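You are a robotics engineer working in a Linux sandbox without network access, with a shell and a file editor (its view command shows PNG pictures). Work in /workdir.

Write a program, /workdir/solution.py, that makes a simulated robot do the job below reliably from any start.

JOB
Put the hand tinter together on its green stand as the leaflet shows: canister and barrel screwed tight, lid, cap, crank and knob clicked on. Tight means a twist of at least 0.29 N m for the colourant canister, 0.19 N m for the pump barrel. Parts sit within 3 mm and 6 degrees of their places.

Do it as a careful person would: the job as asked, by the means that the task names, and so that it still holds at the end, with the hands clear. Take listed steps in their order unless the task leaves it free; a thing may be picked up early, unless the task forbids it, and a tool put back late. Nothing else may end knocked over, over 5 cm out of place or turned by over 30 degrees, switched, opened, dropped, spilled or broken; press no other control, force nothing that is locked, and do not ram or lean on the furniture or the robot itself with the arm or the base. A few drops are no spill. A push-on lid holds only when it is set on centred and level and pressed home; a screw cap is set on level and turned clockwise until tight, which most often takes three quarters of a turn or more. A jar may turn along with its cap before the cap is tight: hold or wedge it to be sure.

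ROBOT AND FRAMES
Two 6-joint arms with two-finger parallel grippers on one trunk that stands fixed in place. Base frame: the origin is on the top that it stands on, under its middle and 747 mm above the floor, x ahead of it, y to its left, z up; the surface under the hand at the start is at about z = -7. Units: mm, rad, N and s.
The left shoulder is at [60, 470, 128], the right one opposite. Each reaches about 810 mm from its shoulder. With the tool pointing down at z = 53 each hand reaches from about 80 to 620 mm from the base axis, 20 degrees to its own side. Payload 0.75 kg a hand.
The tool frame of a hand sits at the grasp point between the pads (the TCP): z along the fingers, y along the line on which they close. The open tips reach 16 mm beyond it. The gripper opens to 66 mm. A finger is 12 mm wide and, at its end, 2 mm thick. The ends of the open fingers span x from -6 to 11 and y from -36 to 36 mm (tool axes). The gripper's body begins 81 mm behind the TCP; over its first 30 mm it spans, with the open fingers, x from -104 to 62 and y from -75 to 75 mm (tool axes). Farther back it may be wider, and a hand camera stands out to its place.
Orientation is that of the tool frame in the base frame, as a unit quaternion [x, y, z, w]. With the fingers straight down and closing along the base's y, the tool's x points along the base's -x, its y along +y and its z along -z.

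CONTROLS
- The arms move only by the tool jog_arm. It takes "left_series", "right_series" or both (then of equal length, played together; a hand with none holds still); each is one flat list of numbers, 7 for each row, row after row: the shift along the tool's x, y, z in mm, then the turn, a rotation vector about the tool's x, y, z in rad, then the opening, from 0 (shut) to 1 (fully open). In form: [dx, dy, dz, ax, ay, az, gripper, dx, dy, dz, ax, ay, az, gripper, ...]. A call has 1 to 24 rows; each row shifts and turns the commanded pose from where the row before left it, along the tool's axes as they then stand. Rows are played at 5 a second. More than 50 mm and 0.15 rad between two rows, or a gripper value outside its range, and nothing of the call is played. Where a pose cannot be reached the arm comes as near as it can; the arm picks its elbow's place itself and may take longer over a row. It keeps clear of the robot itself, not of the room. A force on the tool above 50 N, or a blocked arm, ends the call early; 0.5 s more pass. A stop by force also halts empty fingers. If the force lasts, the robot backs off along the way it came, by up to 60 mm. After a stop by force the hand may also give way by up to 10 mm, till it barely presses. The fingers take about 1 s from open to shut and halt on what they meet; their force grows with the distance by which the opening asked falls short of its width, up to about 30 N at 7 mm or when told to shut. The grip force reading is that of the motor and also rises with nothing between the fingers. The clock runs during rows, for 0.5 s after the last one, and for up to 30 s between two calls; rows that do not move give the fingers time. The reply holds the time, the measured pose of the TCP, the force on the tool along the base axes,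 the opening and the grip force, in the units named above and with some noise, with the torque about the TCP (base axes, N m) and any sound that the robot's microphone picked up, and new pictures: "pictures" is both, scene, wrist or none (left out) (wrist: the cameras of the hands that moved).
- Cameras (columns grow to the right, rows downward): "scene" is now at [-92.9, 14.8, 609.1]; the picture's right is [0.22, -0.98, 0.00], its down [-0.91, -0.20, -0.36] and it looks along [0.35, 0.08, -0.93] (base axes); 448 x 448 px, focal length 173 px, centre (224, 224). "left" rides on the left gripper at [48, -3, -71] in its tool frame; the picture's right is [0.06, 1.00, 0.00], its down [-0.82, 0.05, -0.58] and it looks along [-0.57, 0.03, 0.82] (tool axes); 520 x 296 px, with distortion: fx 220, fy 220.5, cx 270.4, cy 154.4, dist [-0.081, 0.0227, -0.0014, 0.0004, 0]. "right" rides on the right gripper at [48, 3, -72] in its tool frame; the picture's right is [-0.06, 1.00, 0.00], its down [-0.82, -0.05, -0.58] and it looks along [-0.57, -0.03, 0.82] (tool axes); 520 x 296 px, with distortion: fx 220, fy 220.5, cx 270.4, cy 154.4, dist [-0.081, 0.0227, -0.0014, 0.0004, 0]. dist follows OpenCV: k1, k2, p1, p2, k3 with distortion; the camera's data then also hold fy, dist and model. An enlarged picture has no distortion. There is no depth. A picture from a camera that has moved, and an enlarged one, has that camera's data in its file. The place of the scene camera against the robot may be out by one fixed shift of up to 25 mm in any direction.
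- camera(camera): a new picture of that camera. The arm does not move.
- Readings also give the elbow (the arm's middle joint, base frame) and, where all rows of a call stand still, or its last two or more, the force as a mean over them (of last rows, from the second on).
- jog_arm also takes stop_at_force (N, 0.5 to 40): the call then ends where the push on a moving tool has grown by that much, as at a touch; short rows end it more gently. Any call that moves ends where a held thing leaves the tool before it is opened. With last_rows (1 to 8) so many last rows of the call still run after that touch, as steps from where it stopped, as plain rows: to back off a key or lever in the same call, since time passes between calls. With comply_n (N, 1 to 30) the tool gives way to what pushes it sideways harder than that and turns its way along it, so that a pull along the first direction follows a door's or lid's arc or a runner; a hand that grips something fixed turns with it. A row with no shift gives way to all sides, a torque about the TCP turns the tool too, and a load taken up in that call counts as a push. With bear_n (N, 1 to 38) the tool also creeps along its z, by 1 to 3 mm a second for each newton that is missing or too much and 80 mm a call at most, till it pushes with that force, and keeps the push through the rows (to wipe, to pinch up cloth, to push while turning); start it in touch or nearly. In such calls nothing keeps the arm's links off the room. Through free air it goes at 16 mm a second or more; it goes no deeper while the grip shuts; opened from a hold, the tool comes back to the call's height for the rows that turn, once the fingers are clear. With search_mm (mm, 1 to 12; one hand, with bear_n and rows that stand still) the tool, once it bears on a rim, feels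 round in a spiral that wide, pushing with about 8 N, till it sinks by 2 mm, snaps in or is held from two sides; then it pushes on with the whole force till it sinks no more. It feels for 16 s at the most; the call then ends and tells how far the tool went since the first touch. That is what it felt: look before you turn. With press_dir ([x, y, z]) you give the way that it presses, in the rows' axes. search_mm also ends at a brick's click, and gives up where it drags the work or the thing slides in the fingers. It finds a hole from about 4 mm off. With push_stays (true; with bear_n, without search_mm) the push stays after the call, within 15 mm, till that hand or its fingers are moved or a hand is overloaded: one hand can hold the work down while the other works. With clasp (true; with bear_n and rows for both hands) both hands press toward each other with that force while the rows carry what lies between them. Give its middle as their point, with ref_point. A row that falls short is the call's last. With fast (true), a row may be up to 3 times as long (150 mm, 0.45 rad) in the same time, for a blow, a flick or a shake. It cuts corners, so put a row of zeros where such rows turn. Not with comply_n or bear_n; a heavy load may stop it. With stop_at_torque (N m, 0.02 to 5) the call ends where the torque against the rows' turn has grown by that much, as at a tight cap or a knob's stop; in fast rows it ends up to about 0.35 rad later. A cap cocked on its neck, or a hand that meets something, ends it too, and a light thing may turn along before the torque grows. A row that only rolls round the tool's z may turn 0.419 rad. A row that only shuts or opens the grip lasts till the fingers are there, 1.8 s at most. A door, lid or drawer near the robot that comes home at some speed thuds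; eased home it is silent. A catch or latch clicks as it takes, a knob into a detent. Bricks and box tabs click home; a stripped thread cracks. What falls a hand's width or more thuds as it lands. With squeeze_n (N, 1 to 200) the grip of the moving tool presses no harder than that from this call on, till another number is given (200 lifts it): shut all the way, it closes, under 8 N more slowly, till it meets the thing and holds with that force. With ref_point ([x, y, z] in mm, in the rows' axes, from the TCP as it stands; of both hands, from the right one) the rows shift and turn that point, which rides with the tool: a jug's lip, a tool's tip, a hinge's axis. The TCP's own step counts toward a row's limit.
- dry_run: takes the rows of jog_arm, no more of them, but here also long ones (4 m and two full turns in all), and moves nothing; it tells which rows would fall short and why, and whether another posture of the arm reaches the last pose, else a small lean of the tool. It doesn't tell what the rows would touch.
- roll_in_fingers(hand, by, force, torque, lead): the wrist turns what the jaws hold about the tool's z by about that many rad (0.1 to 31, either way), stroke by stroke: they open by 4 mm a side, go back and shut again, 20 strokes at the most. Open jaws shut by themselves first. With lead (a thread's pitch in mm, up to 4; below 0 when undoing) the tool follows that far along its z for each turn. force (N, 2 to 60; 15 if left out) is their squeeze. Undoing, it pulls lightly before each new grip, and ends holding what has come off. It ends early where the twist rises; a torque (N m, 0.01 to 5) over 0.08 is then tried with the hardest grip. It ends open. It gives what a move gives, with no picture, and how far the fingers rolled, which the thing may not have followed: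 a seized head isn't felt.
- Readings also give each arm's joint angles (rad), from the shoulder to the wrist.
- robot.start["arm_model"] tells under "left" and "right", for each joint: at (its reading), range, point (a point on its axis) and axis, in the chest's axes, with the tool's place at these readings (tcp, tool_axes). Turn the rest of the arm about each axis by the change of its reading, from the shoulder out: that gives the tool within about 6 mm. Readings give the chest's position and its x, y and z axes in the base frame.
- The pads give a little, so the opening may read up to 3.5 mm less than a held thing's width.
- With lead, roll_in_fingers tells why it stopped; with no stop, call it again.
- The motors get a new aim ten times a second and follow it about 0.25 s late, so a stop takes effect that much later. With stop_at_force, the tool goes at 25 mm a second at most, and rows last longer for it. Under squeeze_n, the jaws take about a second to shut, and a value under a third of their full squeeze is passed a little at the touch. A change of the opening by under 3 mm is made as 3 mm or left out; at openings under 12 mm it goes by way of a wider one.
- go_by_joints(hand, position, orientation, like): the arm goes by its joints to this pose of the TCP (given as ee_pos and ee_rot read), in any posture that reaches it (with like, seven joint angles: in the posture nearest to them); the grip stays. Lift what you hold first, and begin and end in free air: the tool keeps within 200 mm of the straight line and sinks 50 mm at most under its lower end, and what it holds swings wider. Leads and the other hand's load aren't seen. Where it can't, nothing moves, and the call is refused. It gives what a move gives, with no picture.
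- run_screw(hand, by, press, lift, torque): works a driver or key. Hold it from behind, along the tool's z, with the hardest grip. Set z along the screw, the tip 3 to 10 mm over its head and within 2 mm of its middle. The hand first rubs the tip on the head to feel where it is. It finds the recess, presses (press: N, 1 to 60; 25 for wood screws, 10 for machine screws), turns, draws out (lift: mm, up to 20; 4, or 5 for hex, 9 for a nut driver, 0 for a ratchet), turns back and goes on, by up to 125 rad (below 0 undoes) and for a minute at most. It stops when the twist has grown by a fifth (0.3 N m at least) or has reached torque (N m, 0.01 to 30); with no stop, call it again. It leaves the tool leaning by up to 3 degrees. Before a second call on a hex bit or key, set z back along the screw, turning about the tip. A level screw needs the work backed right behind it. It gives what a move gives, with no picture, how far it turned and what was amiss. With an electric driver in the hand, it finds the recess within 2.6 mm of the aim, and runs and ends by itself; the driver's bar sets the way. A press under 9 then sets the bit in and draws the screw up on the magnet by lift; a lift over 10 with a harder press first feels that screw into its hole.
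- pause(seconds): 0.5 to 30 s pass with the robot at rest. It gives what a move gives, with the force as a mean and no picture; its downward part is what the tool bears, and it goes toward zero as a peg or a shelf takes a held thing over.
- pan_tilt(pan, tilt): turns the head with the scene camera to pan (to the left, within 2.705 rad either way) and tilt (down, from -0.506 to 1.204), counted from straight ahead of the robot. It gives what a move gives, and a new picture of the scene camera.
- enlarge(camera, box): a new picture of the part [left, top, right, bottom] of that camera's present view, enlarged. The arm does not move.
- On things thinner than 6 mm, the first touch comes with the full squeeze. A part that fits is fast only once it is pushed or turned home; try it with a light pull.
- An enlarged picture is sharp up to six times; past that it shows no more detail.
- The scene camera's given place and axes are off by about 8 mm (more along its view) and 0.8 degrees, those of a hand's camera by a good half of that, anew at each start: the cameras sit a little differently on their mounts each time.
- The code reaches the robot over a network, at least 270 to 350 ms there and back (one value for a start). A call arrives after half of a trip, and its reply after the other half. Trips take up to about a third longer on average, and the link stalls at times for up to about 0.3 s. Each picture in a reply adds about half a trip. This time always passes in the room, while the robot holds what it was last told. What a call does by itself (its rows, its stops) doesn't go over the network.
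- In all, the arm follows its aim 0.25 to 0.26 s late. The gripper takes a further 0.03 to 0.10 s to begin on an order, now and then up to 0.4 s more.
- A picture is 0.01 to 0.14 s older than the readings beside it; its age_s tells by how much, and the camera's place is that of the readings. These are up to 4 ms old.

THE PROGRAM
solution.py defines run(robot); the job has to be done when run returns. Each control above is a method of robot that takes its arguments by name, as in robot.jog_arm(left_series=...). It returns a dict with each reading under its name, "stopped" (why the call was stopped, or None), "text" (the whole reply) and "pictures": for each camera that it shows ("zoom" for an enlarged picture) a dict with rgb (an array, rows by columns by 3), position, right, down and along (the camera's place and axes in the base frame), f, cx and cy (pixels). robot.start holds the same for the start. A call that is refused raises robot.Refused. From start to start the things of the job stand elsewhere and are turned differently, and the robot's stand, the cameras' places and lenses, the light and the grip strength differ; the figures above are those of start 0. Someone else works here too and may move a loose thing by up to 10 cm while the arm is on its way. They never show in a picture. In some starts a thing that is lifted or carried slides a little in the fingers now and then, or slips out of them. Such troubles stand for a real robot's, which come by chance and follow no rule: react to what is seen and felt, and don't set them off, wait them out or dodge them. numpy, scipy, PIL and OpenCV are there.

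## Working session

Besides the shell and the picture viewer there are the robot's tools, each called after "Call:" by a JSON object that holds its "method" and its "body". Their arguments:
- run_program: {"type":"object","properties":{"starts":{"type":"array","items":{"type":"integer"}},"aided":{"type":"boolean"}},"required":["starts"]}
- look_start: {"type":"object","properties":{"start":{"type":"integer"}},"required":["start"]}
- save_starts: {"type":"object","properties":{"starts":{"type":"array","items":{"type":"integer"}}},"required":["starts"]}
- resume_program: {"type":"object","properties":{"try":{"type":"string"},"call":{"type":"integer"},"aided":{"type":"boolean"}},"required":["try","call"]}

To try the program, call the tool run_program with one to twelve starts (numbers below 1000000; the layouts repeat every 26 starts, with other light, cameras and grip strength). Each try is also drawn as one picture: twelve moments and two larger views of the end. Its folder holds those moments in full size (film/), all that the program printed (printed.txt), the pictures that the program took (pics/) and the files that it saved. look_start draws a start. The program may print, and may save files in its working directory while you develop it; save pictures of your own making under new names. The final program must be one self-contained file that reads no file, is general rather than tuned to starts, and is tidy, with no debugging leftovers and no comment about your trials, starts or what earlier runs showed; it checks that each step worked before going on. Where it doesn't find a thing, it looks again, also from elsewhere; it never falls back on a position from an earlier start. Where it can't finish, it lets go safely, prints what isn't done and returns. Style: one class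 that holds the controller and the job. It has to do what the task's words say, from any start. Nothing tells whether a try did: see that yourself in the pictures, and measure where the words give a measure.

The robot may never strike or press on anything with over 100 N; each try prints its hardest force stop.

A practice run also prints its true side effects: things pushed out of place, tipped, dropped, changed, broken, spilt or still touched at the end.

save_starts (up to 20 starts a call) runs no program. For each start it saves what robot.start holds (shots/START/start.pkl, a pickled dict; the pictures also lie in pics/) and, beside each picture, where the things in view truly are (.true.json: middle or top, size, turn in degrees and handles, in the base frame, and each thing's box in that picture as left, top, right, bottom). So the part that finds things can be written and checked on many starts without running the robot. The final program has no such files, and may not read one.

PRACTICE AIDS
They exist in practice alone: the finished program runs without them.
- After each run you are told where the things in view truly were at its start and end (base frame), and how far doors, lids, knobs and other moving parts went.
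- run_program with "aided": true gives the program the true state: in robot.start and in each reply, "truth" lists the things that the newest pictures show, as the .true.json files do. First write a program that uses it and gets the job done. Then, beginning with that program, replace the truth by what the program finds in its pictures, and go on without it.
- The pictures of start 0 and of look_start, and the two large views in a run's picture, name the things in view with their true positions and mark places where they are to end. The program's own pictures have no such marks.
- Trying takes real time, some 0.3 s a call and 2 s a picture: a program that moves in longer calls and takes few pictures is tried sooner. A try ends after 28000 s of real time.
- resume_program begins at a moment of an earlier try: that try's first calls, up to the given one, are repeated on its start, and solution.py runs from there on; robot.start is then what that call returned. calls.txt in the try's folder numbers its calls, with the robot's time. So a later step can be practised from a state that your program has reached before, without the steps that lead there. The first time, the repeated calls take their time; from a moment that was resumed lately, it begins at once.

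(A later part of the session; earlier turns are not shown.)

```bash
cd /workdir && cat parts/b_models.py parts/e_arm.py parts/c_vision.py
```

```text
# ---------------------------------------------------------------- the things

# The stand's frame: on the table under the middle of the top plate, x toward the pump.
CANISTER_X, PUMP_X, DECK = -40.0, 45.0, 70.0
STAND = [box('green', (-90, 90), (-50, 60), (0, 6), 1.2), box('green', (-69.5, -5), (-20, 30), (3, 61), 1.5),
         box('green', (-85, 85), (-40, 40), (58, DECK), 1.5),
         turned('brass', (9, DECK), (9, 89.6), (8, 90.6), x=CANISTER_X),
         turned('brass', (9, DECK), (9, 80.5), (8, 81.5), x=PUMP_X)]
LEAFLET = [solid('white', [(x, y, z) for x, z in ((0, 0), (193, 0), (135, 265)) for y in (-210, 210)])]
RACK = [box('wood', (-90, 90), (-20, 20), (0, 20), 1)]
RACK_PLACES = {'paddle': shift(-65, 0, 4), 'plunger': shift(0, 0, 4)}
POLE = [turned('black', (56, -10), (56, 60)), turned('black', (40, 60), (40, 125)),
        solid('black', corners_of([turned('black', (22, 100), (22, 110)), turned('black', (18, 490), (18, 500), x=-120)]))]
POLE_GUARD = [solid('', corners_of([turned('', (45, 110), (45, 120)), turned('', (45, 520), (90, 660), x=-120)]))]
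WALL = [box('', (0, 500), (-1500, 1500), (-100, 1200))]
ARM_PLATE = [box('slate', (-215, 106), (-106, 106), (-3, 0))]
ARM_FOOT = [box('black', (-215, 45), (-106, 106), (-12, 0)), box('black', (-200, 0), (-55, 55), (0, 70)),
            turned('black', (102, 0), (102, 22), (78, 30)), turned('black', (78, 0), (78, 80), (62, 160))]

SHAPES = {
    'seal': [turned('black', (18, 0), (19, 1), (19, 7), (18, 8))],
    'canister': [turned('grey', (27, 0), (28, 1), (28, 35.5)), turned('clear', (28, 35.5), (28, 105))],
    'paddle': [turned('white', (4.5, 0), (6, 1.5), (6, 103)), turned('steel', (4, 103), (4, 112), (3, 113)),
               box('white', (-21, 21), (-1.5, 1.5), (27, 44)), box('white', (-21, 21), (-1.5, 1.5), (51.5, 68.5))],
    'lid': [turned('red', (23, 0), (24.5, 1.5), (24.5, 7)), turned('red', (28, 7), (29, 8), (29, 16), (28, 17))],
    'crank': [turned('black', (11, 0), (11, 15), (9.5, 16.5)), box('black', (0, 39), (-5, 5), (0.5, 5.5)),
              turned('black', (3.5, 5.5), (6, 12), (6, 24), (4, 27), x=35)],
    'valve': [turned('brass', (3.5, 0), (5, 1.5), (5, 13)), turned('brass', (8, 13), (8, 22.5), (6.5, 24))],
    'barrel': [turned('grey', (17, 0), (18, 1), (18, 30)), turned('clear', (15, 30), (15, 95))],
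    'plunger': [turned('white', (10.5, 0), (11.5, 1), (11.5, 14)), turned('steel', (6, 14), (6, 96)),
                turned('steel', (4, 96), (4, 105), (3, 106))],
    'cap': [turned('blue', (10, 0), (11.5, 1.5), (11.5, 7)), turned('blue', (16, 7), (17, 8), (17, 16.3), (16, 17.3))],
    'collar': [turned('yellow', (11, 0), (12, 1), (12, 13), (11, 14))],
    'knob': [turned('red', (9, 0), (10, 1), (10, 12)), turned('red', (10, 12), (15, 15), (15, 23), (11, 26))],
}


def resting(solids, tilt, roll=0, spin=0):
    """The pose in which solids, turned by so many degrees, touch the ground."""
    pose = turn(Y, tilt * DEG) @ turn(X, roll * DEG) @ turn(Z, spin * DEG)
    return shift(0, 0, -apply(pose, corners_of(solids))[:, 2].min()) @ pose


def kind_of(solids, colour, patch, usual, *attitudes, step=12, sweep=180):
    """What to look for: a patch of colour so many mm wide, the share of the outline
    that usually shows as an edge, and the ways in which the thing can rest."""
    is_round = np.ptp(corners_of(solids), axis=0)[:2].std() < 0.1
    rests = [resting(solids, *np.atleast_1d(a)) for a in attitudes]
    return Record(solids=solids, colour=colour, patch=patch, usual=usual, is_round=is_round,
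                  rests=[turn(Z, yaw * DEG) @ rest for rest in rests
                         for yaw in ([0] if is_round and abs(rest[2, 2]) > 0.99 else range(-sweep, sweep, step))])


def resting_as(kind, rests):
    return Record(**{**vars(kind), 'rests': rests})


def rack_with(*names):
    return kind_of(RACK + [s for name in names for s in moved(RACKED[name].solids, RACK_PLACES[name])],
                   'white', 25, 0.62, 0, step=4)


STAND_KIND = kind_of(STAND, 'green', 80, 0.9, 0, step=6)
LEAFLET_KIND = kind_of(LEAFLET, 'white', 250, 0.8, 0, step=4, sweep=60)
RACKED = {'paddle': kind_of(SHAPES['paddle'], 'white', 30, 0.7, 0, step=8, sweep=90),
          'plunger': kind_of([turned('white', (1, 0), (11, 16), (11, 16.2)), *SHAPES['plunger'][1:]], 'white', 18, 0.6, 0)}
RACK_KINDS = {names: rack_with(*names) for names in (('paddle', 'plunger'), ('plunger',), ('paddle',))}
KINDS = {
    'seal': kind_of(SHAPES['seal'], 'black', 30, 0.95, 0, 90),
    'canister': kind_of(SHAPES['canister'], 'grey', 45, 0.6, 0, 90, 180, step=8),
    'paddle': kind_of(SHAPES['paddle'], 'white', 35, 0.7, (90, 0, 78), (90, 0, 102), step=8),
    'lid': kind_of(SHAPES['lid'], 'red', 50, 0.8, 0, 90, 180),
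    'crank': kind_of(SHAPES['crank'], 'black', 30, 0.87, 0, (8, 90), (8, -90)),
    'valve': kind_of(SHAPES['valve'], 'brass', 17, 0.9, 0, 90, 180, step=20),
    'barrel': kind_of(SHAPES['barrel'], 'grey', 32, 0.62, 0, 92.6, 180, step=8),
    'plunger': kind_of(SHAPES['plunger'], 'white', 20, 0.7, 0, 93.8, step=5),
    'cap': kind_of(SHAPES['cap'], 'blue', 30, 0.8, 0, 49, 90, 180, step=20),
    'collar': kind_of(SHAPES['collar'], 'yellow', 23, 0.9, 0, 90, step=20),
    'knob': kind_of(SHAPES['knob'], 'red', 28, 0.85, 0, 70, 90, 180, step=20),
}


def step_of(name, x, on, entry, caught, rest, home, torque=0.0, tips=0.0, snaps=False, firmly=0):
    """A step of the leaflet. The part goes at x, on the things named. By the height of its foot: it may
    touch them from entry on, can be let go once it is caught, and comes to rest. Then it is screwed
    home with a torque, or, if it snaps or sticks, pressed home with the fingertips so far apart,
    and at least so firmly."""
    return Record(name=name, x=x, on=on.split(), entry=entry, caught=caught, rest=rest, home=home,
                  torque=torque, tips=tips, snaps=snaps, firmly=firmly, height=corners_of(SHAPES[name])[:, 2].max())


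STEPS = [
    step_of('seal', CANISTER_X, 'stand', 91, 84, 70, 70, tips=26),
    step_of('canister', CANISTER_X, 'stand seal', 91, 88.3, 84, 78, torque=0.29),
    step_of('paddle', CANISTER_X, 'stand canister', 183, 100, 94, 94),
    step_of('lid', CANISTER_X, 'stand canister', 207, 181, 178, 177, tips=30, snaps=True),
    step_of('crank', CANISTER_X, 'lid', 207, 201.5, 198, 197, tips=11, snaps=True),
    step_of('valve', PUMP_X, 'stand', 82, 78, 71, 71, tips=5),
    step_of('barrel', PUMP_X, 'stand', 95, 78.7, 76, 70, torque=0.19),
    step_of('plunger', PUMP_X, 'stand barrel', 165, 163.2, 98, 98, tips=22),
    step_of('cap', PUMP_X, 'stand barrel', 204, 163.6, 159.5, 158.5, tips=22, snaps=True),
    step_of('collar', PUMP_X, 'lid cap', 204, 187, 176, 176, tips=17),
    step_of('knob', PUMP_X, 'lid cap collar', 204, 198.5, 195, 194, tips=5, snaps=True, firmly=33),
]
SOFT, STIFF = {'seal'}, {'plunger'}
EXPOSED = {'crank'}  # later work could turn it


def misplacements(step):
    """Poses in which a part may be left leaning or cocked on its place."""
    if step.height < 50:
        cases = [(4, step.caught + 2), *product((22, 45), (step.entry - 5, step.caught - 3))]
    else:
        cases = [(2.5, step.rest), (3, step.caught - 10), (3, step.caught), (8, step.caught), (14, step.caught - 3)]
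    return [turn(Z, way) @ shift(2.5 * (step.height < 50), 0, foot) @ turn(Y, lean * DEG) @ turn(Z, -way)
            for lean, foot in cases for way in np.arange(0, 360, 24 if lean * step.height > 1200 else 45) * DEG]

# ---------------------------------------------------------------- the arms

SIDES = ('left', 'right')
SHOULDER = {'left': np.array([60.0, 470, 128]), 'right': np.array([60.0, -470, 128])}
PARKED = {'left': shift(230, 560, 330) @ pointing(0), 'right': shift(230, -560, 330) @ pointing(0)}
JOINT_SIGN = {'left': np.array([-1, 1, 1, -1, 1, -1]), 'right': np.ones(6)}
JOINT_LOW = np.array([-3.0, -1.75, 0.3, -2.9, 0.25, -2.95])
JOINT_HIGH = np.array([3.0, 1.18, 2.95, 2.9, 2.14, 2.95])
UPPER_ARM, FOREARM, HAND = np.array([59.55, 0, 300]), 300.0, 199.75
TIP, PAD_X, WIDEST = 16.0, 3.5, 66.0
PADS = np.array([PAD_X, 0, 11])
HAND_LENS = Record(f=220.0, centre=np.array([270.4, 154.4]), size=np.array([520, 296]))


def links(side, q):
    """The poses of the upper arm, the forearm and the tool, for one or many sets of joint angles."""
    q = np.moveaxis(q, -1, 0)
    upper = shift(*SHOULDER[side]) @ turn(Z, q[0]) @ turn(Y, q[1])
    fore = upper @ shift(*UPPER_ARM) @ turn(Y, q[2] - np.pi / 2)
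    wrist = fore @ shift(FOREARM, 0, 0) @ turn(X, q[3]) @ turn(Y, q[4]) @ turn(X, q[5])
    return upper, fore, wrist @ shift(HAND, 0, 0) @ turn(Y, np.pi / 2)


def forward(side, q):
    return links(side, q)[2]


@np.errstate(invalid='ignore')
def inverse(side, tool):
    """The joint angles for one or many tool poses, elbow up and wrist bent; NaN out of reach."""
    x, y, z = np.moveaxis(tool[..., :3, 3] - tool[..., :3, 2] * HAND - SHOULDER[side], -1, 0)
    out, upper = np.hypot(x, y), norm(UPPER_ARM)
    span = np.hypot(out, z)
    rise = np.arctan2(out, z) - np.arccos((upper ** 2 + span ** 2 - FOREARM ** 2) / (2 * upper * span))
    fall = np.arctan2(out - upper * np.sin(rise), z - upper * np.cos(rise))
    swing, lift = np.arctan2(y, x), rise - np.arctan2(UPPER_ARM[0], UPPER_ARM[2])
    m = np.moveaxis(turn(Y, np.pi / 2 - fall) @ turn(Z, -swing) @ tool @ turn(Y, -np.pi / 2), (-2, -1), (0, 1))
    return np.stack([swing, lift, fall - lift, np.arctan2(m[1, 0], -m[2, 0]),
                     np.arccos(np.clip(m[0, 0], -1, 1)), np.arctan2(m[0, 1], m[0, 2])], -1)


def joints_in(reading, side):
    return np.delete(reading[side + '_joint angles'], 2) * JOINT_SIGN[side]


def lag(q, way):
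    """How far weight and friction leave the joints from their command, after moving the given way."""
    fore, hand = np.sin(q[1] + q[2]), np.sin(q[1] + q[2] + q[4])
    out = 306 * np.sin(q[1] + 0.196) + 300 * fore
    sag = np.array([0, 0.039 * out + 4 * hand, 10 * fore + 4 * hand, 0, 1 + 4 * hand, 0])
    return (sag - way * np.array([4.5, 0.027 * out, 9 * fore, 3, 2.5, 4.5])) / 1000


def awkwardness(q):
    """A cost for postures near the end of a joint, a stretched elbow or a straight wrist."""
    room = np.minimum(q - JOINT_LOW, JOINT_HIGH - q)
    return 3 * ramp(room, 0.3, 0).sum(-1) + 1.5 * ramp(abs(q[..., 3]), 0.8, 2.5)


def fingers(width, length=60.0):
    """The two wedges of a gripper, in the tool frame."""
    return [solid('black', [(x, sign * (width / 2 + y), 15.8 - s) for s in (0, length)
                            for x in (-1.4 - 0.345 * s, 8.55 + 0.203 * s)
                            for y in (0.08 + 0.092 * s, 1.84 + 0.432 * s)]) for sign in (-1, 1)]


def hand_balls(width):
    """Balls that fill a gripper, in the tool frame."""
    finger = [(x, width / 2 + 0.96 + 0.262 * s, 15.8 - s, 0.88 + 0.17 * s) for s in (1, 4, 8, 13, 19, 26, 34, 43, 53)
              for x in np.linspace(-0.8 - 0.23 * s, 7.9 + 0.09 * s, 4)]
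    finger += [(x, width / 2 + y, z, 15) for x in (-12, 12) for y in (18, 28) for z in (-56, -72)]
    rail = [(x, y, -95, 20) for x in (-13, 13) for y in np.linspace(-61, 61, 7)]
    camera = [(48, 0, -72, 20), (32, 0, -80, 15)]
    bracket = [(x, y, -129, 30) for x in (-82, -56) for y in (-8, 8)]
    wrist = [(0, 0, z, 42) for z in (-125, -155, -185, -215)]
    return np.vstack([finger, np.multiply(finger, (1, -1, 1, 1)), rail, camera, bracket, wrist])


def arm_balls(side, q, at_tool):
    upper, fore, tool = links(side, q)
    return np.concatenate([placed(upper, np.array([(0, 0, 200, 40), (20, 0, 260, 45), (60, 0, 300, 45)])),
                           placed(fore, np.array([(x, 0, 0, 40) for x in (55, 110, 165, 220, 260)])),
                           placed(tool, at_tool)], -2)


# ---------------------------------------------------------------- grasps

# Where a part may be held, the best place first: its width and height there, and how far the tips pass it.
SITES = {
    'seal': [(38, 4, 2), (38, 5, 1)],
    'canister': [(56, 80, 6), (56, 58, 6), (56, 36, 6), (56, 18, 6)],
    'paddle': [(12, 97, 4), (12, 98, 1.5), (12, 80, 3)],
    'lid': [(58, 12, 4.5), (58, 13, 2), (58, 11, 1)],
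    'crank': [(22, 10.5, 4), (22, 12.5, 2)],
    'valve': [(16, 18.5, 4), (16, 19, 2), (16, 16.5, 1.5)],
    'barrel': [(30, 75, 6), (30, 52, 6), (36, 18, 5)],
    'plunger': [(12, 82, 4), (12, 80, 2), (12, 50, 3)],
    'cap': [(34, 12.5, 4.5), (34, 13, 2), (34, 11, 1)],
    'collar': [(24, 7.5, 4), (24, 9, 2.5)],
    'knob': [(30, 19, 4), (30, 19, 2)],
}


@lru_cache(None)
def grasps_of(name):
    """All ways to hold a part. Those with the same key differ only by the part's symmetry."""
    rows = []
    for rank, (width, height, beyond) in enumerate(SITES[name]):
        opening = min(WIDEST, width + (9 if name == 'crank' else 14))
        slant, around, roll = (a.ravel() for a in np.meshgrid(
            (0, 15, 30, 40, 48, 56, 70, 90, 110, 124, 132, 140), range(0, 360, 15), (0, 180)))
        tools = (shift(0, 0, height) @ pointing(around * DEG, slant * DEG, roll * DEG)
                 @ shift(-PAD_X, 0, beyond - TIP))
        gap = clearance(placed(tools, hand_balls(opening)), [body(SHAPES[name], np.eye(4))], 4)
        key = ((rank * 360 + slant) * 360 + roll) * 360 + around % {'crank': 360, 'paddle': 180}.get(name, 1)
        cost = 1.5 * rank + slant / 8 + 4 - gap
        rows += [(*row, width, opening) for *row, free in zip(tools, key, cost, gap > 0.8) if free]
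    return Record(**dict(zip(('tools', 'key', 'cost', 'width', 'opening'), map(np.array, zip(*rows)))))


def set_downs(name):
    """The attitudes in which a part may be put on the table. Lid and cap also tip upright from their rim."""
    solids = SHAPES[name]
    lying = {'lid': [(84,)], 'cap': [(88,)], 'seal': [], 'collar': [], 'crank': [(8, 90), (8, -90)],
             'paddle': [(90, 0, 78)], 'barrel': [(92.6,)], 'plunger': [(93.8,)], 'knob': [(70,), (90,)]}.get(name, [(90,)])
    upright = [] if name == 'paddle' else [turn(Z, yaw * DEG) for yaw in range(0, 360, 90 if name == 'crank' else 360)]
    poses = upright + [turn(Z, yaw * DEG) @ resting(solids, *a) for a in lying for yaw in range(0, 360, 45)]
    return [shift(*-apply(pose, middle_of(solids))[:2], 0) @ pose for pose in poses]


# ---------------------------------------------------------------- pictures

def given_pose(picture):
    """The camera's pose as the robot states it."""
    u, _, v = np.linalg.svd(np.array([picture[k] for k in ('right', 'down', 'along')]).T)
    return frame(u @ v, picture['position'])


def make_view(picture, pose):
    rgb, tones = picture['rgb'], 16 * np.sqrt(np.arange(256, dtype=np.float32) + 4)
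    return Record(rgb=rgb, tone=cv2.LUT(np.uint8(rgb), tones), pose=pose, maps={},
                  f=picture['f'], centre=np.array([picture['cx'], picture['cy']]) - 0.5,
                  size=np.array(rgb.shape[1::-1]), hidden_by=[])


def stitch(pictures):
    """One picture from overlapping enlargements of the same view."""
    f = max(p['f'] for p in pictures)
    corners = np.array([(np.array([(0, 0), p['rgb'].shape[1::-1]]) - (p['cx'], p['cy'])) * f / p['f'] for p in pictures])
    low = corners[:, 0].min(0)
    size = np.int32(corners[:, 1].max(0) - low).tolist()
    fade = np.outer(*(np.hanning(n) + 1e-3 for n in pictures[0]['rgb'].shape[:2]))
    warps = [np.c_[np.eye(2) * f / p['f'], corner - low + (f / p['f'] - 1) / 2] for p, corner in zip(pictures, corners[:, 0])]

    def blend(layers):
        return sum(cv2.warpAffine(np.float32(layer * fade), warp, size) for layer, warp in zip(layers, warps))
    total = blend(np.ones(len(warps))) + 1e-12
    rgb = np.dstack([np.uint8(blend(p['rgb'][..., channel] for p in pictures) / total) for channel in range(3)])
    return {**pictures[0], 'rgb': rgb, 'f': f, 'cx': -low[0], 'cy': -low[1]}


def project(view, points):
    p = apply(inv(view.pose), points)
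    return p[..., :2] / np.maximum(p[..., 2:], 1.0) * view.f + view.centre


def rays_of(view, pixels):
    return unit(np.c_[(pixels - view.centre) / view.f, np.ones(len(pixels))] @ view.pose[:3, :3].T)


def pixels_per_mm(view, point):
    return view.f / max(apply(inv(view.pose), point)[2], 20.0)


def in_picture(view, pixels, margin=3):
    return np.all((pixels > margin) & (pixels < view.size - 1 - margin), axis=-1)


def outline(view, thing, others, step=4.0):
    """Points of a body's outline that show in a view, with outward normals."""
    eye, bodies = view.pose[:3, 3], [*map(opaque, (thing, *others)), *view.hidden_by]
    points, normals, total = [np.zeros((0, 3))], [np.zeros((0, 2))], 0
    for s in thing.solids:
        flat = project(view, apply(thing.pose, s.corners))
        ring = cv2.convexHull(flat.astype(np.float32), returnPoints=False)[:, 0]
        side = flat[np.roll(ring, -1)] - flat[ring]
        ends = np.r_[0, np.cumsum(norm(side, axis=1))]
        at = np.arange(step / 2, ends[-1], max(step, ends[-1] / 400))
        i = np.searchsorted(ends, at) - 1
        share = ((at - ends[i]) / (ends[i + 1] - ends[i]))[:, None]
        p = s.corners[ring[i]] * (1 - share) + s.corners[np.roll(ring, -1)[i]] * share
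        n = unit(side[i, ::-1] * [1, -1])
        world = apply(thing.pose, p)
        pixels, far = project(view, world), norm(world - eye, axis=1)
        beyond = rays_of(view, pixels + 2 * n)
        depth, colour = cast(bodies[:1], eye, beyond, skip=s)
        own = (colour != s.colour) & (depth > far - 1.5)
        total += own.sum()
        own &= in_picture(view, pixels)
        for way in (beyond, rays_of(view, pixels - 2 * n)):
            depth, colour = cast(bodies[1:], eye, way[own])
            own[own] = (colour != s.colour) & (depth > far[own] - 1.5)
        points.append(p[own])
        normals.append(n[own])
    points = np.vstack(points)
    return Record(points=points, normals=np.vstack(normals), shown=len(points) / max(total, 1))


def find_edges(view, pixels, normals, reach):
    """Along each normal: the offset to the likeliest edge, and its strength."""
    step = 0.5 if reach < 8 else 1.0
    offsets = np.arange(-reach - 3, reach + 3.01, step)
    profile = 0
    for aside in (-1.5, 0, 1.5):
        p = (pixels + aside * normals[:, ::-1] * [1, -1])[:, None] + normals[:, None] * offsets[:, None]
        profile = profile + cv2.remap(view.tone, p.astype(np.float32), None, cv2.INTER_LINEAR,
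                                      borderMode=cv2.BORDER_REPLICATE) / 3
    slope = norm(gaussian_filter1d(profile, 1 / step, axis=1, order=1), axis=2) / step
    inner, at = slope[:, 1:-1], offsets[1:-1]
    peaks = (inner > slope[:, :-2]) & (inner >= slope[:, 2:]) & (abs(at) <= reach)
    merit = peaks * np.sqrt(inner) * np.exp(-0.5 * (at / reach) ** 2)
    best = merit.argmax(1)
    a, b, c = (slope[np.arange(len(best)), best + k] for k in range(3))
    return at[best] + step * (a - c) / (2 * np.minimum(a - 2 * b + c, -1e-6)), b * peaks.any(1)


def nudged(pose, pivot, change):
    """A pose, shifted and turned about a point by six numbers in world axes."""
    return shift(*pivot) @ twist(change) @ shift(*-pivot) @ pose


def refine(view, thing, others, spread, reach):
    """Fit a body's outline to the edges in a view.

    spread is how far each of the six freedoms may be off, reach how far (mm) the edges may be
    from where the present pose puts them. A seventh freedom takes up how blur swells an outline.
    The fit's support is the share of its outline that lies on edges; in all_round, every direction
    of the outline counts alike, so that the ends of a long thing weigh as much as its sides.
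    """
    pivot, change, pose = apply(thing.pose, middle_of(thing.solids)), np.zeros(7), thing.pose
    scale = pixels_per_mm(view, pivot)
    prior = np.diag(1 / np.square([*spread, max(0.12, 0.3 / scale)]))
    for share in (1, 0.7, 0.45, 0.25, 0.12, 0):
        seen = outline(view, body(thing.solids, pose), others)
        if len(seen.points) < 8:
            return Record(solids=thing.solids, pose=thing.pose, support=0.0, all_round=0.0, shown=0.0)
        normals, width = seen.normals, max(2.5, 0.5 * scale, share * reach * scale)
        pixels = project(view, apply(pose, seen.points))
        offset, strength = find_edges(view, pixels, normals, width)
        seen.targets = pixels + offset[:, None] * normals
        for _ in range(3):
            world = apply(pose, seen.points)
            pixels = project(view, world)
            error = ((seen.targets - pixels) * normals).sum(1) - change[6] * scale
            by_shift = np.stack([((project(view, world + 0.01 * a) - pixels) * normals).sum(1) for a in (X, Y, Z)], 1) / 0.01
            rate = np.c_[by_shift, np.cross(world - pivot - change[:3], by_shift), np.full(len(world), scale)]
            seen.weight = np.minimum(strength / 6, 1) / (1 + (error / (0.3 * width)) ** 2) ** 2
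            weight = seen.weight * min(1, (10 + 30 * share) / len(world)) / (0.25 * width) ** 2
            change = change + np.linalg.solve(prior + rate.T @ (rate * weight[:, None]),
                                              rate.T @ (error * weight) - prior @ change)
            pose = nudged(thing.pose, pivot, change[:6])
    agree = np.clip(strength / 3 - 0.4, 0, 1) * np.exp(-(error / (0.45 * width)) ** 2)
    crowd = 2 + np.exp(12 * (normals @ normals.T - 1)).sum(1)
    return Record(solids=thing.solids, pose=pose, support=agree.mean(), all_round=np.average(agree, weights=1 / crowd),
                  shown=seen.shown, edges=Record(f=view.f, centre=view.centre, **vars(seen)))
```

```bash
cd /workdir && cat tracer.py wrapper.py bad.sh tr.sh ed.py smoke.py t16.py t7.py t6.py
```

```text
import sys,pickle,time,os,traceback,glob
sys.path.insert(0,'/workdir')
import sol
from sol import *
from vis import draw,NAMES
np.set_printoptions(precision=1,suppress=True,linewidth=220)
class Log:
    def __init__(s,robot):
        s.r=robot;s.log=[('start',{},s.pack(robot.start))];s.Refused=robot.Refused;s.start=robot.start;s.truth={}
    def pack(s,r): return {**r,'pictures':{k:{**p,'rgb':cv2.imencode('.png',p['rgb'],[cv2.IMWRITE_PNG_COMPRESSION,1])[1]} for k,p in r.get('pictures',{}).items()}}
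    def __getattr__(s,n):
        def f(**k):
            try: r=getattr(s.r,n)(**k)
            except s.Refused as e: s.log.append((n,k,{'refused':str(e)}));raise
            s.log.append((n,k,s.pack(r)))
            for t in r.get('truth',[]): s.truth[t['name']]=t
            heard=[l for l in r['text'].split('\n') if l.startswith('heard') or ('short' in l and (n!='dry_run' or 'body' in l)) or 'first touch' in l]
            if r['stopped'] or heard:
                h='right' if 'right_series' in k else 'left'
                print('      #%d'%(len(s.log)-1),(r['stopped'] or '').split('): ')[-1].split(';')[0][:60],*[x[:150] for x in heard],'F',r.get(h+'_wrist_force'),'Tz',r.get(h+'_wrist_torque',[0])[-1],'w',r.get(h+'_width'),{a:b for a,b in k.items() if a in('bear_n',)} or '')
            return r
        return f
class End(BaseException): pass
class Replay:
    class Refused(Exception): pass
    def __init__(s,run,upto=10**9):
        s.L=pickle.load(open(glob.glob(f'/workdir/runs/{run}/log.pkl')[0],'rb'));s.i=0;s.start=s.un(s.L[0][2]);s.upto=upto
    def un(s,r): return {**r,'pictures':{k:{**p,'rgb':cv2.imdecode(p['rgb'],1)} for k,p in r.get('pictures',{}).items()}}
    def __getattr__(s,n):
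        def f(**k):
            s.i+=1
            if s.i>=min(len(s.L),s.upto) or s.L[s.i][0]!=n: raise End((s.i,n))
            if 'refused' in s.L[s.i][2]: raise s.Refused(s.L[s.i][2]['refused'])
            return s.un(s.L[s.i][2])
        return f
def six(T): e=untwist(T);return '%s %s'%(e[:3],e[3:]/DEG)
def slim(o):
    if isinstance(o,Record) and hasattr(o,'edges'): return Record(**{k:v for k,v in vars(o).items() if k!='edges'})
    if isinstance(o,dict): return {k:slim(v) for k,v in o.items()}
    if isinstance(o,list) and o and hasattr(o[0],'pose'): return [slim(v) for v in o]
    return o
KNOWN={**{id(v):k for k,v in SHAPES.items()},id(STAND):'STAND',id(RACK):'RACK',id(LEAFLET):'LEAFLET',id(POLE):'POLE',id(ARM_FOOT):'ARM_FOOT'}
class Pk(pickle.Pickler):
    def persistent_id(s,o): return KNOWN.get(id(o))
class Un(pickle.Unpickler):
    def persistent_load(s,k): return SHAPES.get(k) or getattr(sol,k)
import io
def dumps(o): b=io.BytesIO();Pk(b).dump(o);return b.getvalue()
def loads(b): return Un(io.BytesIO(b)).load()
class T(Assembler):
    out='.'
    def __init__(s,r): super().__init__(r);s.states=[]
    def n(s): return len(s.robot.log)-1
    def keep(s,what,*a): s.states.append((s.n(),what,a,dumps({k:slim(v) for k,v in vars(s).items() if k not in('robot','states','reading','troubles')})))
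    def say(s,*a): print('%4d t%.0f'%(s.n(),s.reading['time']),*a,flush=True)
    def pic(s,tag,view,things):
        im=draw(view,things,1,others=False);cv2.putText(im,'%d %s'%(s.n(),tag),(3,14),0,.5,(0,0,255));cv2.imwrite('%s/v%04d_%s.jpg'%(s.out,s.n(),tag),im)
    def calibrate(s,side,*a):
        super().calibrate(side,*a);e=s.errors[SLOTS[side]];s.say('cal',side,len(a[1]),e[:6]/DEG,e[6:9],'stand',s.errors[30:33],round(s.errors[33]/DEG,1))
    def survey(s,view,names):
        if not names: return
        s.keep('survey',list(names));super().survey(view,names);s.say('survey',view.shot.camera,{n:round(float(getattr(s.loose[n],'rating',s.loose[n].support)),2) if n in s.loose else None for n in names})
        s.pic('survey',view,list(s.loose.values())+s.rack)
    def look_over(s,side,name,r):
        s.keep('look_over',side,name,r);old=s.loose[name].place;super().look_over(side,name,r);f=s.loose.get(name)
        s.say('  look',name,*(['r%.2f'%getattr(f,'rating',f.support),'moved',f.place-old,'tilt %.0f'%np.degrees(np.arccos(min(1,f.pose[2,2]))),'sunk %.1f'%s.sunk(name,f.pose)] if f else ['LOST']));s.pic('look',s.v,list(s.loose.values()))
    def look_at(s,*a): T.v=super().look_at(*a);return T.v
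    def plan(s,step,fav=None):
        s.keep('plan',step.name);t=time.time();p=super().plan(step,fav)
        if not p: s.say('  plan NONE')
        elif not p.direct or p.score<-15 or time.time()-t>2: s.say('  plan',p.side,'direct' if p.direct else 'via %s z%.1f'%(p.goal[:2,3],p.goal[2,2]),'%.1f %.1fs'%(p.score,time.time()-t))
        return p
    def take(s,p):
        try: super().take(p)
        finally: s.say('  take',p.side,'score %.1f slant %.0f site %.0f'%(p.score,np.degrees(np.arccos(-p.grasp[2,2].clip(-1,1))),apply(p.grasp,[3.5,0,12])[2]),'w',s.reading[p.side+'_width'],p.tool[:3,3])
    def check_load(s,side,view):
        s.keep('check_load',side);l=s.hands[side].load;old=l.pose;f=None
        try: f=super().check_load(side,view)
        finally:
            c=apply(inv(old),[3.5,0,11]);s.say('  load',f and 'r%.2f sh%.2f'%(f.rating,f.shown),apply(l.pose,c)-[3.5,0,11],untwist(l.pose@inv(old))[3:]/DEG);s.pic('load',view,[body(l.solids,s.tool(side)@l.pose)])
    def check_base(s,step,view,others):
        f=super().check_base(step,view,others);s.say('  base s%.2f sh%.2f'%(f.support,f.shown),s.bias)
    def lower(s,side,pose,e,rocks=0):
        n=s.n();r=super().lower(side,pose,e,rocks);p=inv(s.on_stand(0,0))@s.tool(side)@s.hands[side].load.pose;s.say('  lower',s.n()-n,p[:3,3],'ok' if r<e or e<-999 else 'HIGH','F',s.reading[side+'_wrist_force']);return r
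    def drive(s,step,c):
        n=s.n();r=super().drive(step,c);s.say('  drive %.1f'%(r-s.on_stand(0,0)[2,3]),' '.join('%d:%.0f/%.0f'%(k['bear_n'],x['left_ee_pos'][2],x['left_wrist_force'][2]) for _,k,x in s.robot.log[n+1:] if 'bear_n' in k));return r
    def take_aim(s,side,p,t,free):
        n=s.n();m=lambda:(t-apply(s.tool(side),p));a=m();super().take_aim(side,p,t,free);s.say('  settle',s.n()-n,a,m())
    def inspect(s,step,h):
        s.keep('inspect',step.name,h);F=[];b=sol.best_of
        def spy(x): F.append(b(x));return F[-1]
        sol.best_of=spy
        try: r=super().inspect(step,h)
        finally: sol.best_of=b
        f=s.loose.get(step.name,F[0]);t=s.robot.truth.get(NAMES[step.name])
        s.say('  inspect',bool(r),'r%.2f s%.2f sh%.2f'%(f.rating,f.support,f.shown),six(inv(s.on_stand(step.x,h[0]))@f.pose),t and 'T %s yaw%.0f tilt%d foot%.0f'%(apply(inv(s.on_stand(step.x,0)),t['centre'])[:2].round(),(t['yaw']-s.errors[33]/DEG+180)%360-180,t['tilt'],t['foot_top_z'][0]-s.table.height) or '');s.pic('inspect',s.v,[f]);return r
    troubles=(Mishap,)
    def fit_part(s,step):
        s.say('STEP',step.name,'%.0fs'%(time.time()-T.t0));s.keep('step',step.name)
        try: return super().fit_part(step)
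        except (Mishap,s.robot.Refused): raise
        except Exception: print('BUG',traceback.format_exc()[-700:]);raise
    def map_room(s,shots): super().map_room(shots);s.say('room',[(f.place[:2].round().tolist(),round(float(f.rating),2)) for f in s.furniture if hasattr(f,'place')])
    def search(s,name): s.say('search',name);s.keep('search',name);return super().search(name)
    def route(s,side,end):
        t=time.time()
        try: return super().route(side,end)
        except Mishap: s.keep('route',side,end);raise
        finally:
            if time.time()-t>1.5: s.say('  slow route %.1f'%(time.time()-t))
    def screw(s,step):
        s.keep('screw',step.name);T.rolls=[]
        try: return super().screw(step)
        finally: s.say('  screw sum %.1f'%sum(r[0] for r in T.rolls),'n%d'%len(T.rolls),' '.join('%.1f/%.2f'%r for r in T.rolls[-4:]))
    def roll(s,a,*b,**k):
        q=s.joints('left')[5];r=super().roll(a,*b,**k)
        if a>0 and s.hands['left'].opening==0: T.rolls.append((s.joints('left')[5]-q,s.reading['left_wrist_torque'][2]))
        return r
def state(run,n,what=None):
    S=pickle.load(open(glob.glob(f'/workdir/runs/{run}/states.pkl')[0],'rb'));x=[x for x in S if x[0]==n and what in(None,x[1])][0];return loads(x[3]),x[2]
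def go(robot,resume=None,attempts=6):
    sol.ATTEMPTS=attempts
    L=Log(robot);T.t0=time.time();out=sys.stdout;sys.stdout=open('trace.txt','w')
    if resume:
        rd=robot.start if 'left_ee_pos' in robot.start else L.pause(seconds=.5)
        def off(rc):
            r=[r for _,_,r in Replay(rc[0]).L[:rc[1]+1] if 'left_ee_pos' in r][-1];return norm(np.subtract(r['left_ee_pos'],rd['left_ee_pos']))+abs(r['time']-rd['time'])/10
        resume=min(resume,key=off);print('RESUME',resume,round(off(resume),1))
        a=T.__new__(T);st,args=state(*resume,'step');vars(a).update(st,robot=L,reading=rd,states=[])
        T.get_ready=lambda s:None;sol.STEPS[:]=[x for x in STEPS if x.name not in a.mounted]
    else: a=T(L)
    try: a.run();a.say('END',a.to_do(),'%.0fs'%(time.time()-T.t0),'cpu %.0f'%time.process_time(),'mem %d'%(__import__('resource').getrusage(0).ru_maxrss/1000))
    except Exception: traceback.print_exc(file=sys.stdout);print('CRASH',file=out)
    finally: sys.stdout.close();sys.stdout=out;print('todo',len(a.to_do()));pickle.dump(L.log,open('log.pkl','wb'));pickle.dump(a.states,open('states.pkl','wb'))
def at(run,n,what):
    """assembler as it stood at call n, replaying the log from there"""
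    R=Replay(run);L=Log(R);L.log=R.L[:n+1];R.i=n;a=T.__new__(T);st,args=state(run,n,what);T.t0=time.time();T.out='/tmp/o';os.makedirs(T.out,exist_ok=True)
    vars(a).update(st,robot=L,reading=[r for _,_,r in L.log if 'left_ee_pos' in r][-1],states=[]);return a,args
def lastview(a,n=None):
    _,k,r=a.robot.r.L[n or a.n()];return a.view_of(a.shot_of(k['camera'],a.robot.r.un(r)['pictures']['zoom']))
import sys; sys.path.insert(0,'/workdir')
import tracer
def run(robot): tracer.go(robot)
#!/bin/bash
# only the unusual lines
/workdir/tr.sh "$@" | grep -v -E "^ #.* FS| base |survey| room | plan (left|right) |settle [0-7] |STEP|look [a-z]* r(1\.|0\.[789])[0-9]* moved \[ ?-?[0-3]\.[0-9]? +-?[0-3]\.[0-9]? +-?[0-3]\.|inspect True|load r(1\.|0\.[89])[0-9]* sh[0-9.]* \[ ?-?0\.[0-9]? +-?0\.[0-9]? +-?[01]\.[0-9]? ?\] \[ ?-?[0-2]\.[0-9]? +-?[0-2]\.| lower .* ok |torque grew|heard: snap" | awk '{if ($3=="take") {t=$0} else {if (t!="" && $0 !~ /^ /) print t; t=""; print}}' | cut -c1-140
#!/bin/bash
# tr.sh run from to
awk -v a=${2:-0} -v b=${3:-99999} '{if ($1 ~ /^[0-9]+$/) n=$1; else if ($1 ~ /^#[0-9]+$/) n=substr($1,2)+0; if (n>=a && n<=b) print}' /workdir/runs/$1/trace.txt | sed 's/the force on the tool changed by as much as was asked/FS/; s/the left tool went since the first touch/went/; s/  */ /g'| cut -c1-190
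import glob
def sub(f,a,b,n=1):
    f=glob.glob('/workdir/parts/%s_*.py'%f)[0] if len(f)==1 else f
    s=open(f).read();assert s.count(a)==1 or (n==0 and a in s),(f,a,s.count(a));open(f,'w').write(s.replace(a,b))
def meth(f,name,new):
    """replace a whole method/function"""
    import re
    f=glob.glob('/workdir/parts/%s_*.py'%f)[0] if len(f)==1 else f
    s=open(f).read();m=re.search(r'^( *)def %s\(.*\n(?:(?:\1 +.*)?\n)*'%name,s,re.M);assert m,name
    tail=m.group(0)[len(m.group(0).rstrip('\n')):];open(f,'w').write(s[:m.start()]+(new.strip('\n')+tail if new else '')+s[m.end():])
# replay a logged run step by step through the present code; reports only crashes
from tracer import *
import io,contextlib
run=sys.argv[1]
S=pickle.load(open(f'runs/{run}/states.pkl','rb'))
def attempt(tag,f,a):
    b=io.StringIO();n=a.n()
    try:
        with contextlib.redirect_stdout(b): f()
        r='done'
    except End: r='diverged'
    except Mishap as e: r='mishap %s'%e
    print(tag,n,'->',a.n(),r,end=' | ',flush=True)
if len(sys.argv)<3:
    a=T(Log(Replay(run)));T.t0=0;T.out='/tmp/o';os.makedirs(T.out,exist_ok=True);attempt('ready',a.get_ready,a)
for n,what,args,_ in S:
    if what=='step':
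        a,_=at(run,n,'step');attempt(args[0],lambda:a.fit_part([s for s in STEPS if s.name==args[0]][0]),a)
# per-solid support of canister/barrel looks: as found, and flipped
from tracer import *
import io,contextlib
def truth_of(r,name):
    t=[t for t in r.get('truth',[]) if t['name']==NAMES[name]];return t[0] if t else None
for d in sorted(glob.glob('runs/'+sys.argv[1])):
    run=d[5:]
    if not os.path.exists(d+'/states.pkl'): continue
    out=[]
    for n,what,args,_ in pickle.load(open(d+'/states.pkl','rb')):
        if what=='look_over' and args[1] in('canister','barrel') and len(out)<9:
            a,_=at(run,n,what);name=args[1];v=lastview(a,n+1);t=truth_of(a.robot.r.L[n+1][2],name)
            old=a.loose[name];others=a.obstacles(name)
            f=max((refine(v,body(SHAPES[name],shift(*4.5*w)@old.pose),others,[4,4,1.5,.01,.01,.1],4) for w in (0*X,X,Y,-X,-Y)),key=lambda f:f.support)
            c=contrast(v,f,'grey',others)
            def sup(pose):
                g=refine(v,body(SHAPES[name][1:],pose),others+[body([turned('clear',(29 if name=='canister' else 19,-1),(29 if name=='canister' else 19,38 if name=='canister' else 33))],pose)],[.3,.3,.3,.01,.01,.01],1);return '%.2f(%.1f)'%(g.support,g.shown)
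            h=SHAPES[name][0].corners[:,2].max()
            out.append('%s%d %s e%s s%.2f c%.2f T%s F%s'%(name[0],n,'U' if f.pose[2,2]>.9 else 'L',t and '%.0f'%norm((apply(f.pose,middle_of(f.solids))-t['centre'])[:2]),f.support,c,sup(f.pose),sup(f.pose@shift(0,0,h)@turn(X,np.pi)) if f.pose[2,2]<.9 else ''))
    print(run[9:],' | '.join(out),flush=True)
from t4 import *
F=[];rt=sol.rated
def spy(v,k,f,o,e=None): f=rt(v,k,f,o,e);f.c=contrast(v,f,k.colour,o);f.S=f.solids;F.append(f);return f
sol.rated=spy
ims=[]
for spec in sys.argv[1:]:
    run,ns=spec.split(':');ns=[int(x) for x in ns.split(',')]
    for a,(side,name,r) in cases(run,'look_over'):
        if a.n()+1 not in ns: continue
        v=lastview(a,a.n()+1);F.clear();f=a.sight_again(v,name);old=a.loose[name]
        print(run,a.n()+1,name,' | '.join('r%.2f s%.2f a%.2f c%.2f sh%.1f %s'%(f.rating,f.support,f.all_round,f.c,f.shown,(f.place-old.place).round()) for f in F))
        b=max(F,key=lambda f:f.support);ims.append(np.vstack([draw(v,[body(b.S,b.pose)],1,others=False),cv2.cvtColor(np.uint8(255*likeness(v,KINDS[name].colour)),cv2.COLOR_GRAY2BGR)]))
cv2.imwrite('/tmp/m.jpg',cv2.resize(np.hstack(ims),None,fx=min(1,3.4/len(ims)),fy=min(1,3.4/len(ims)),interpolation=cv2.INTER_AREA))
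from t4 import *
S={x.name:x for x in STEPS}
for run in sorted(glob.glob('runs/'+sys.argv[1])):
    run=run[5:]
    for a,(name,h) in cases(run,'inspect'):
        if len(sys.argv)>2 and name not in sys.argv[2:]: continue
        for _,_,r in a.robot.log[-12:]:
            for t in r.get('truth',[]): a.robot.truth[t['name']]=t
        print(run[-2:],name[:4],end=' ');a.inspect(S[name],h)
```

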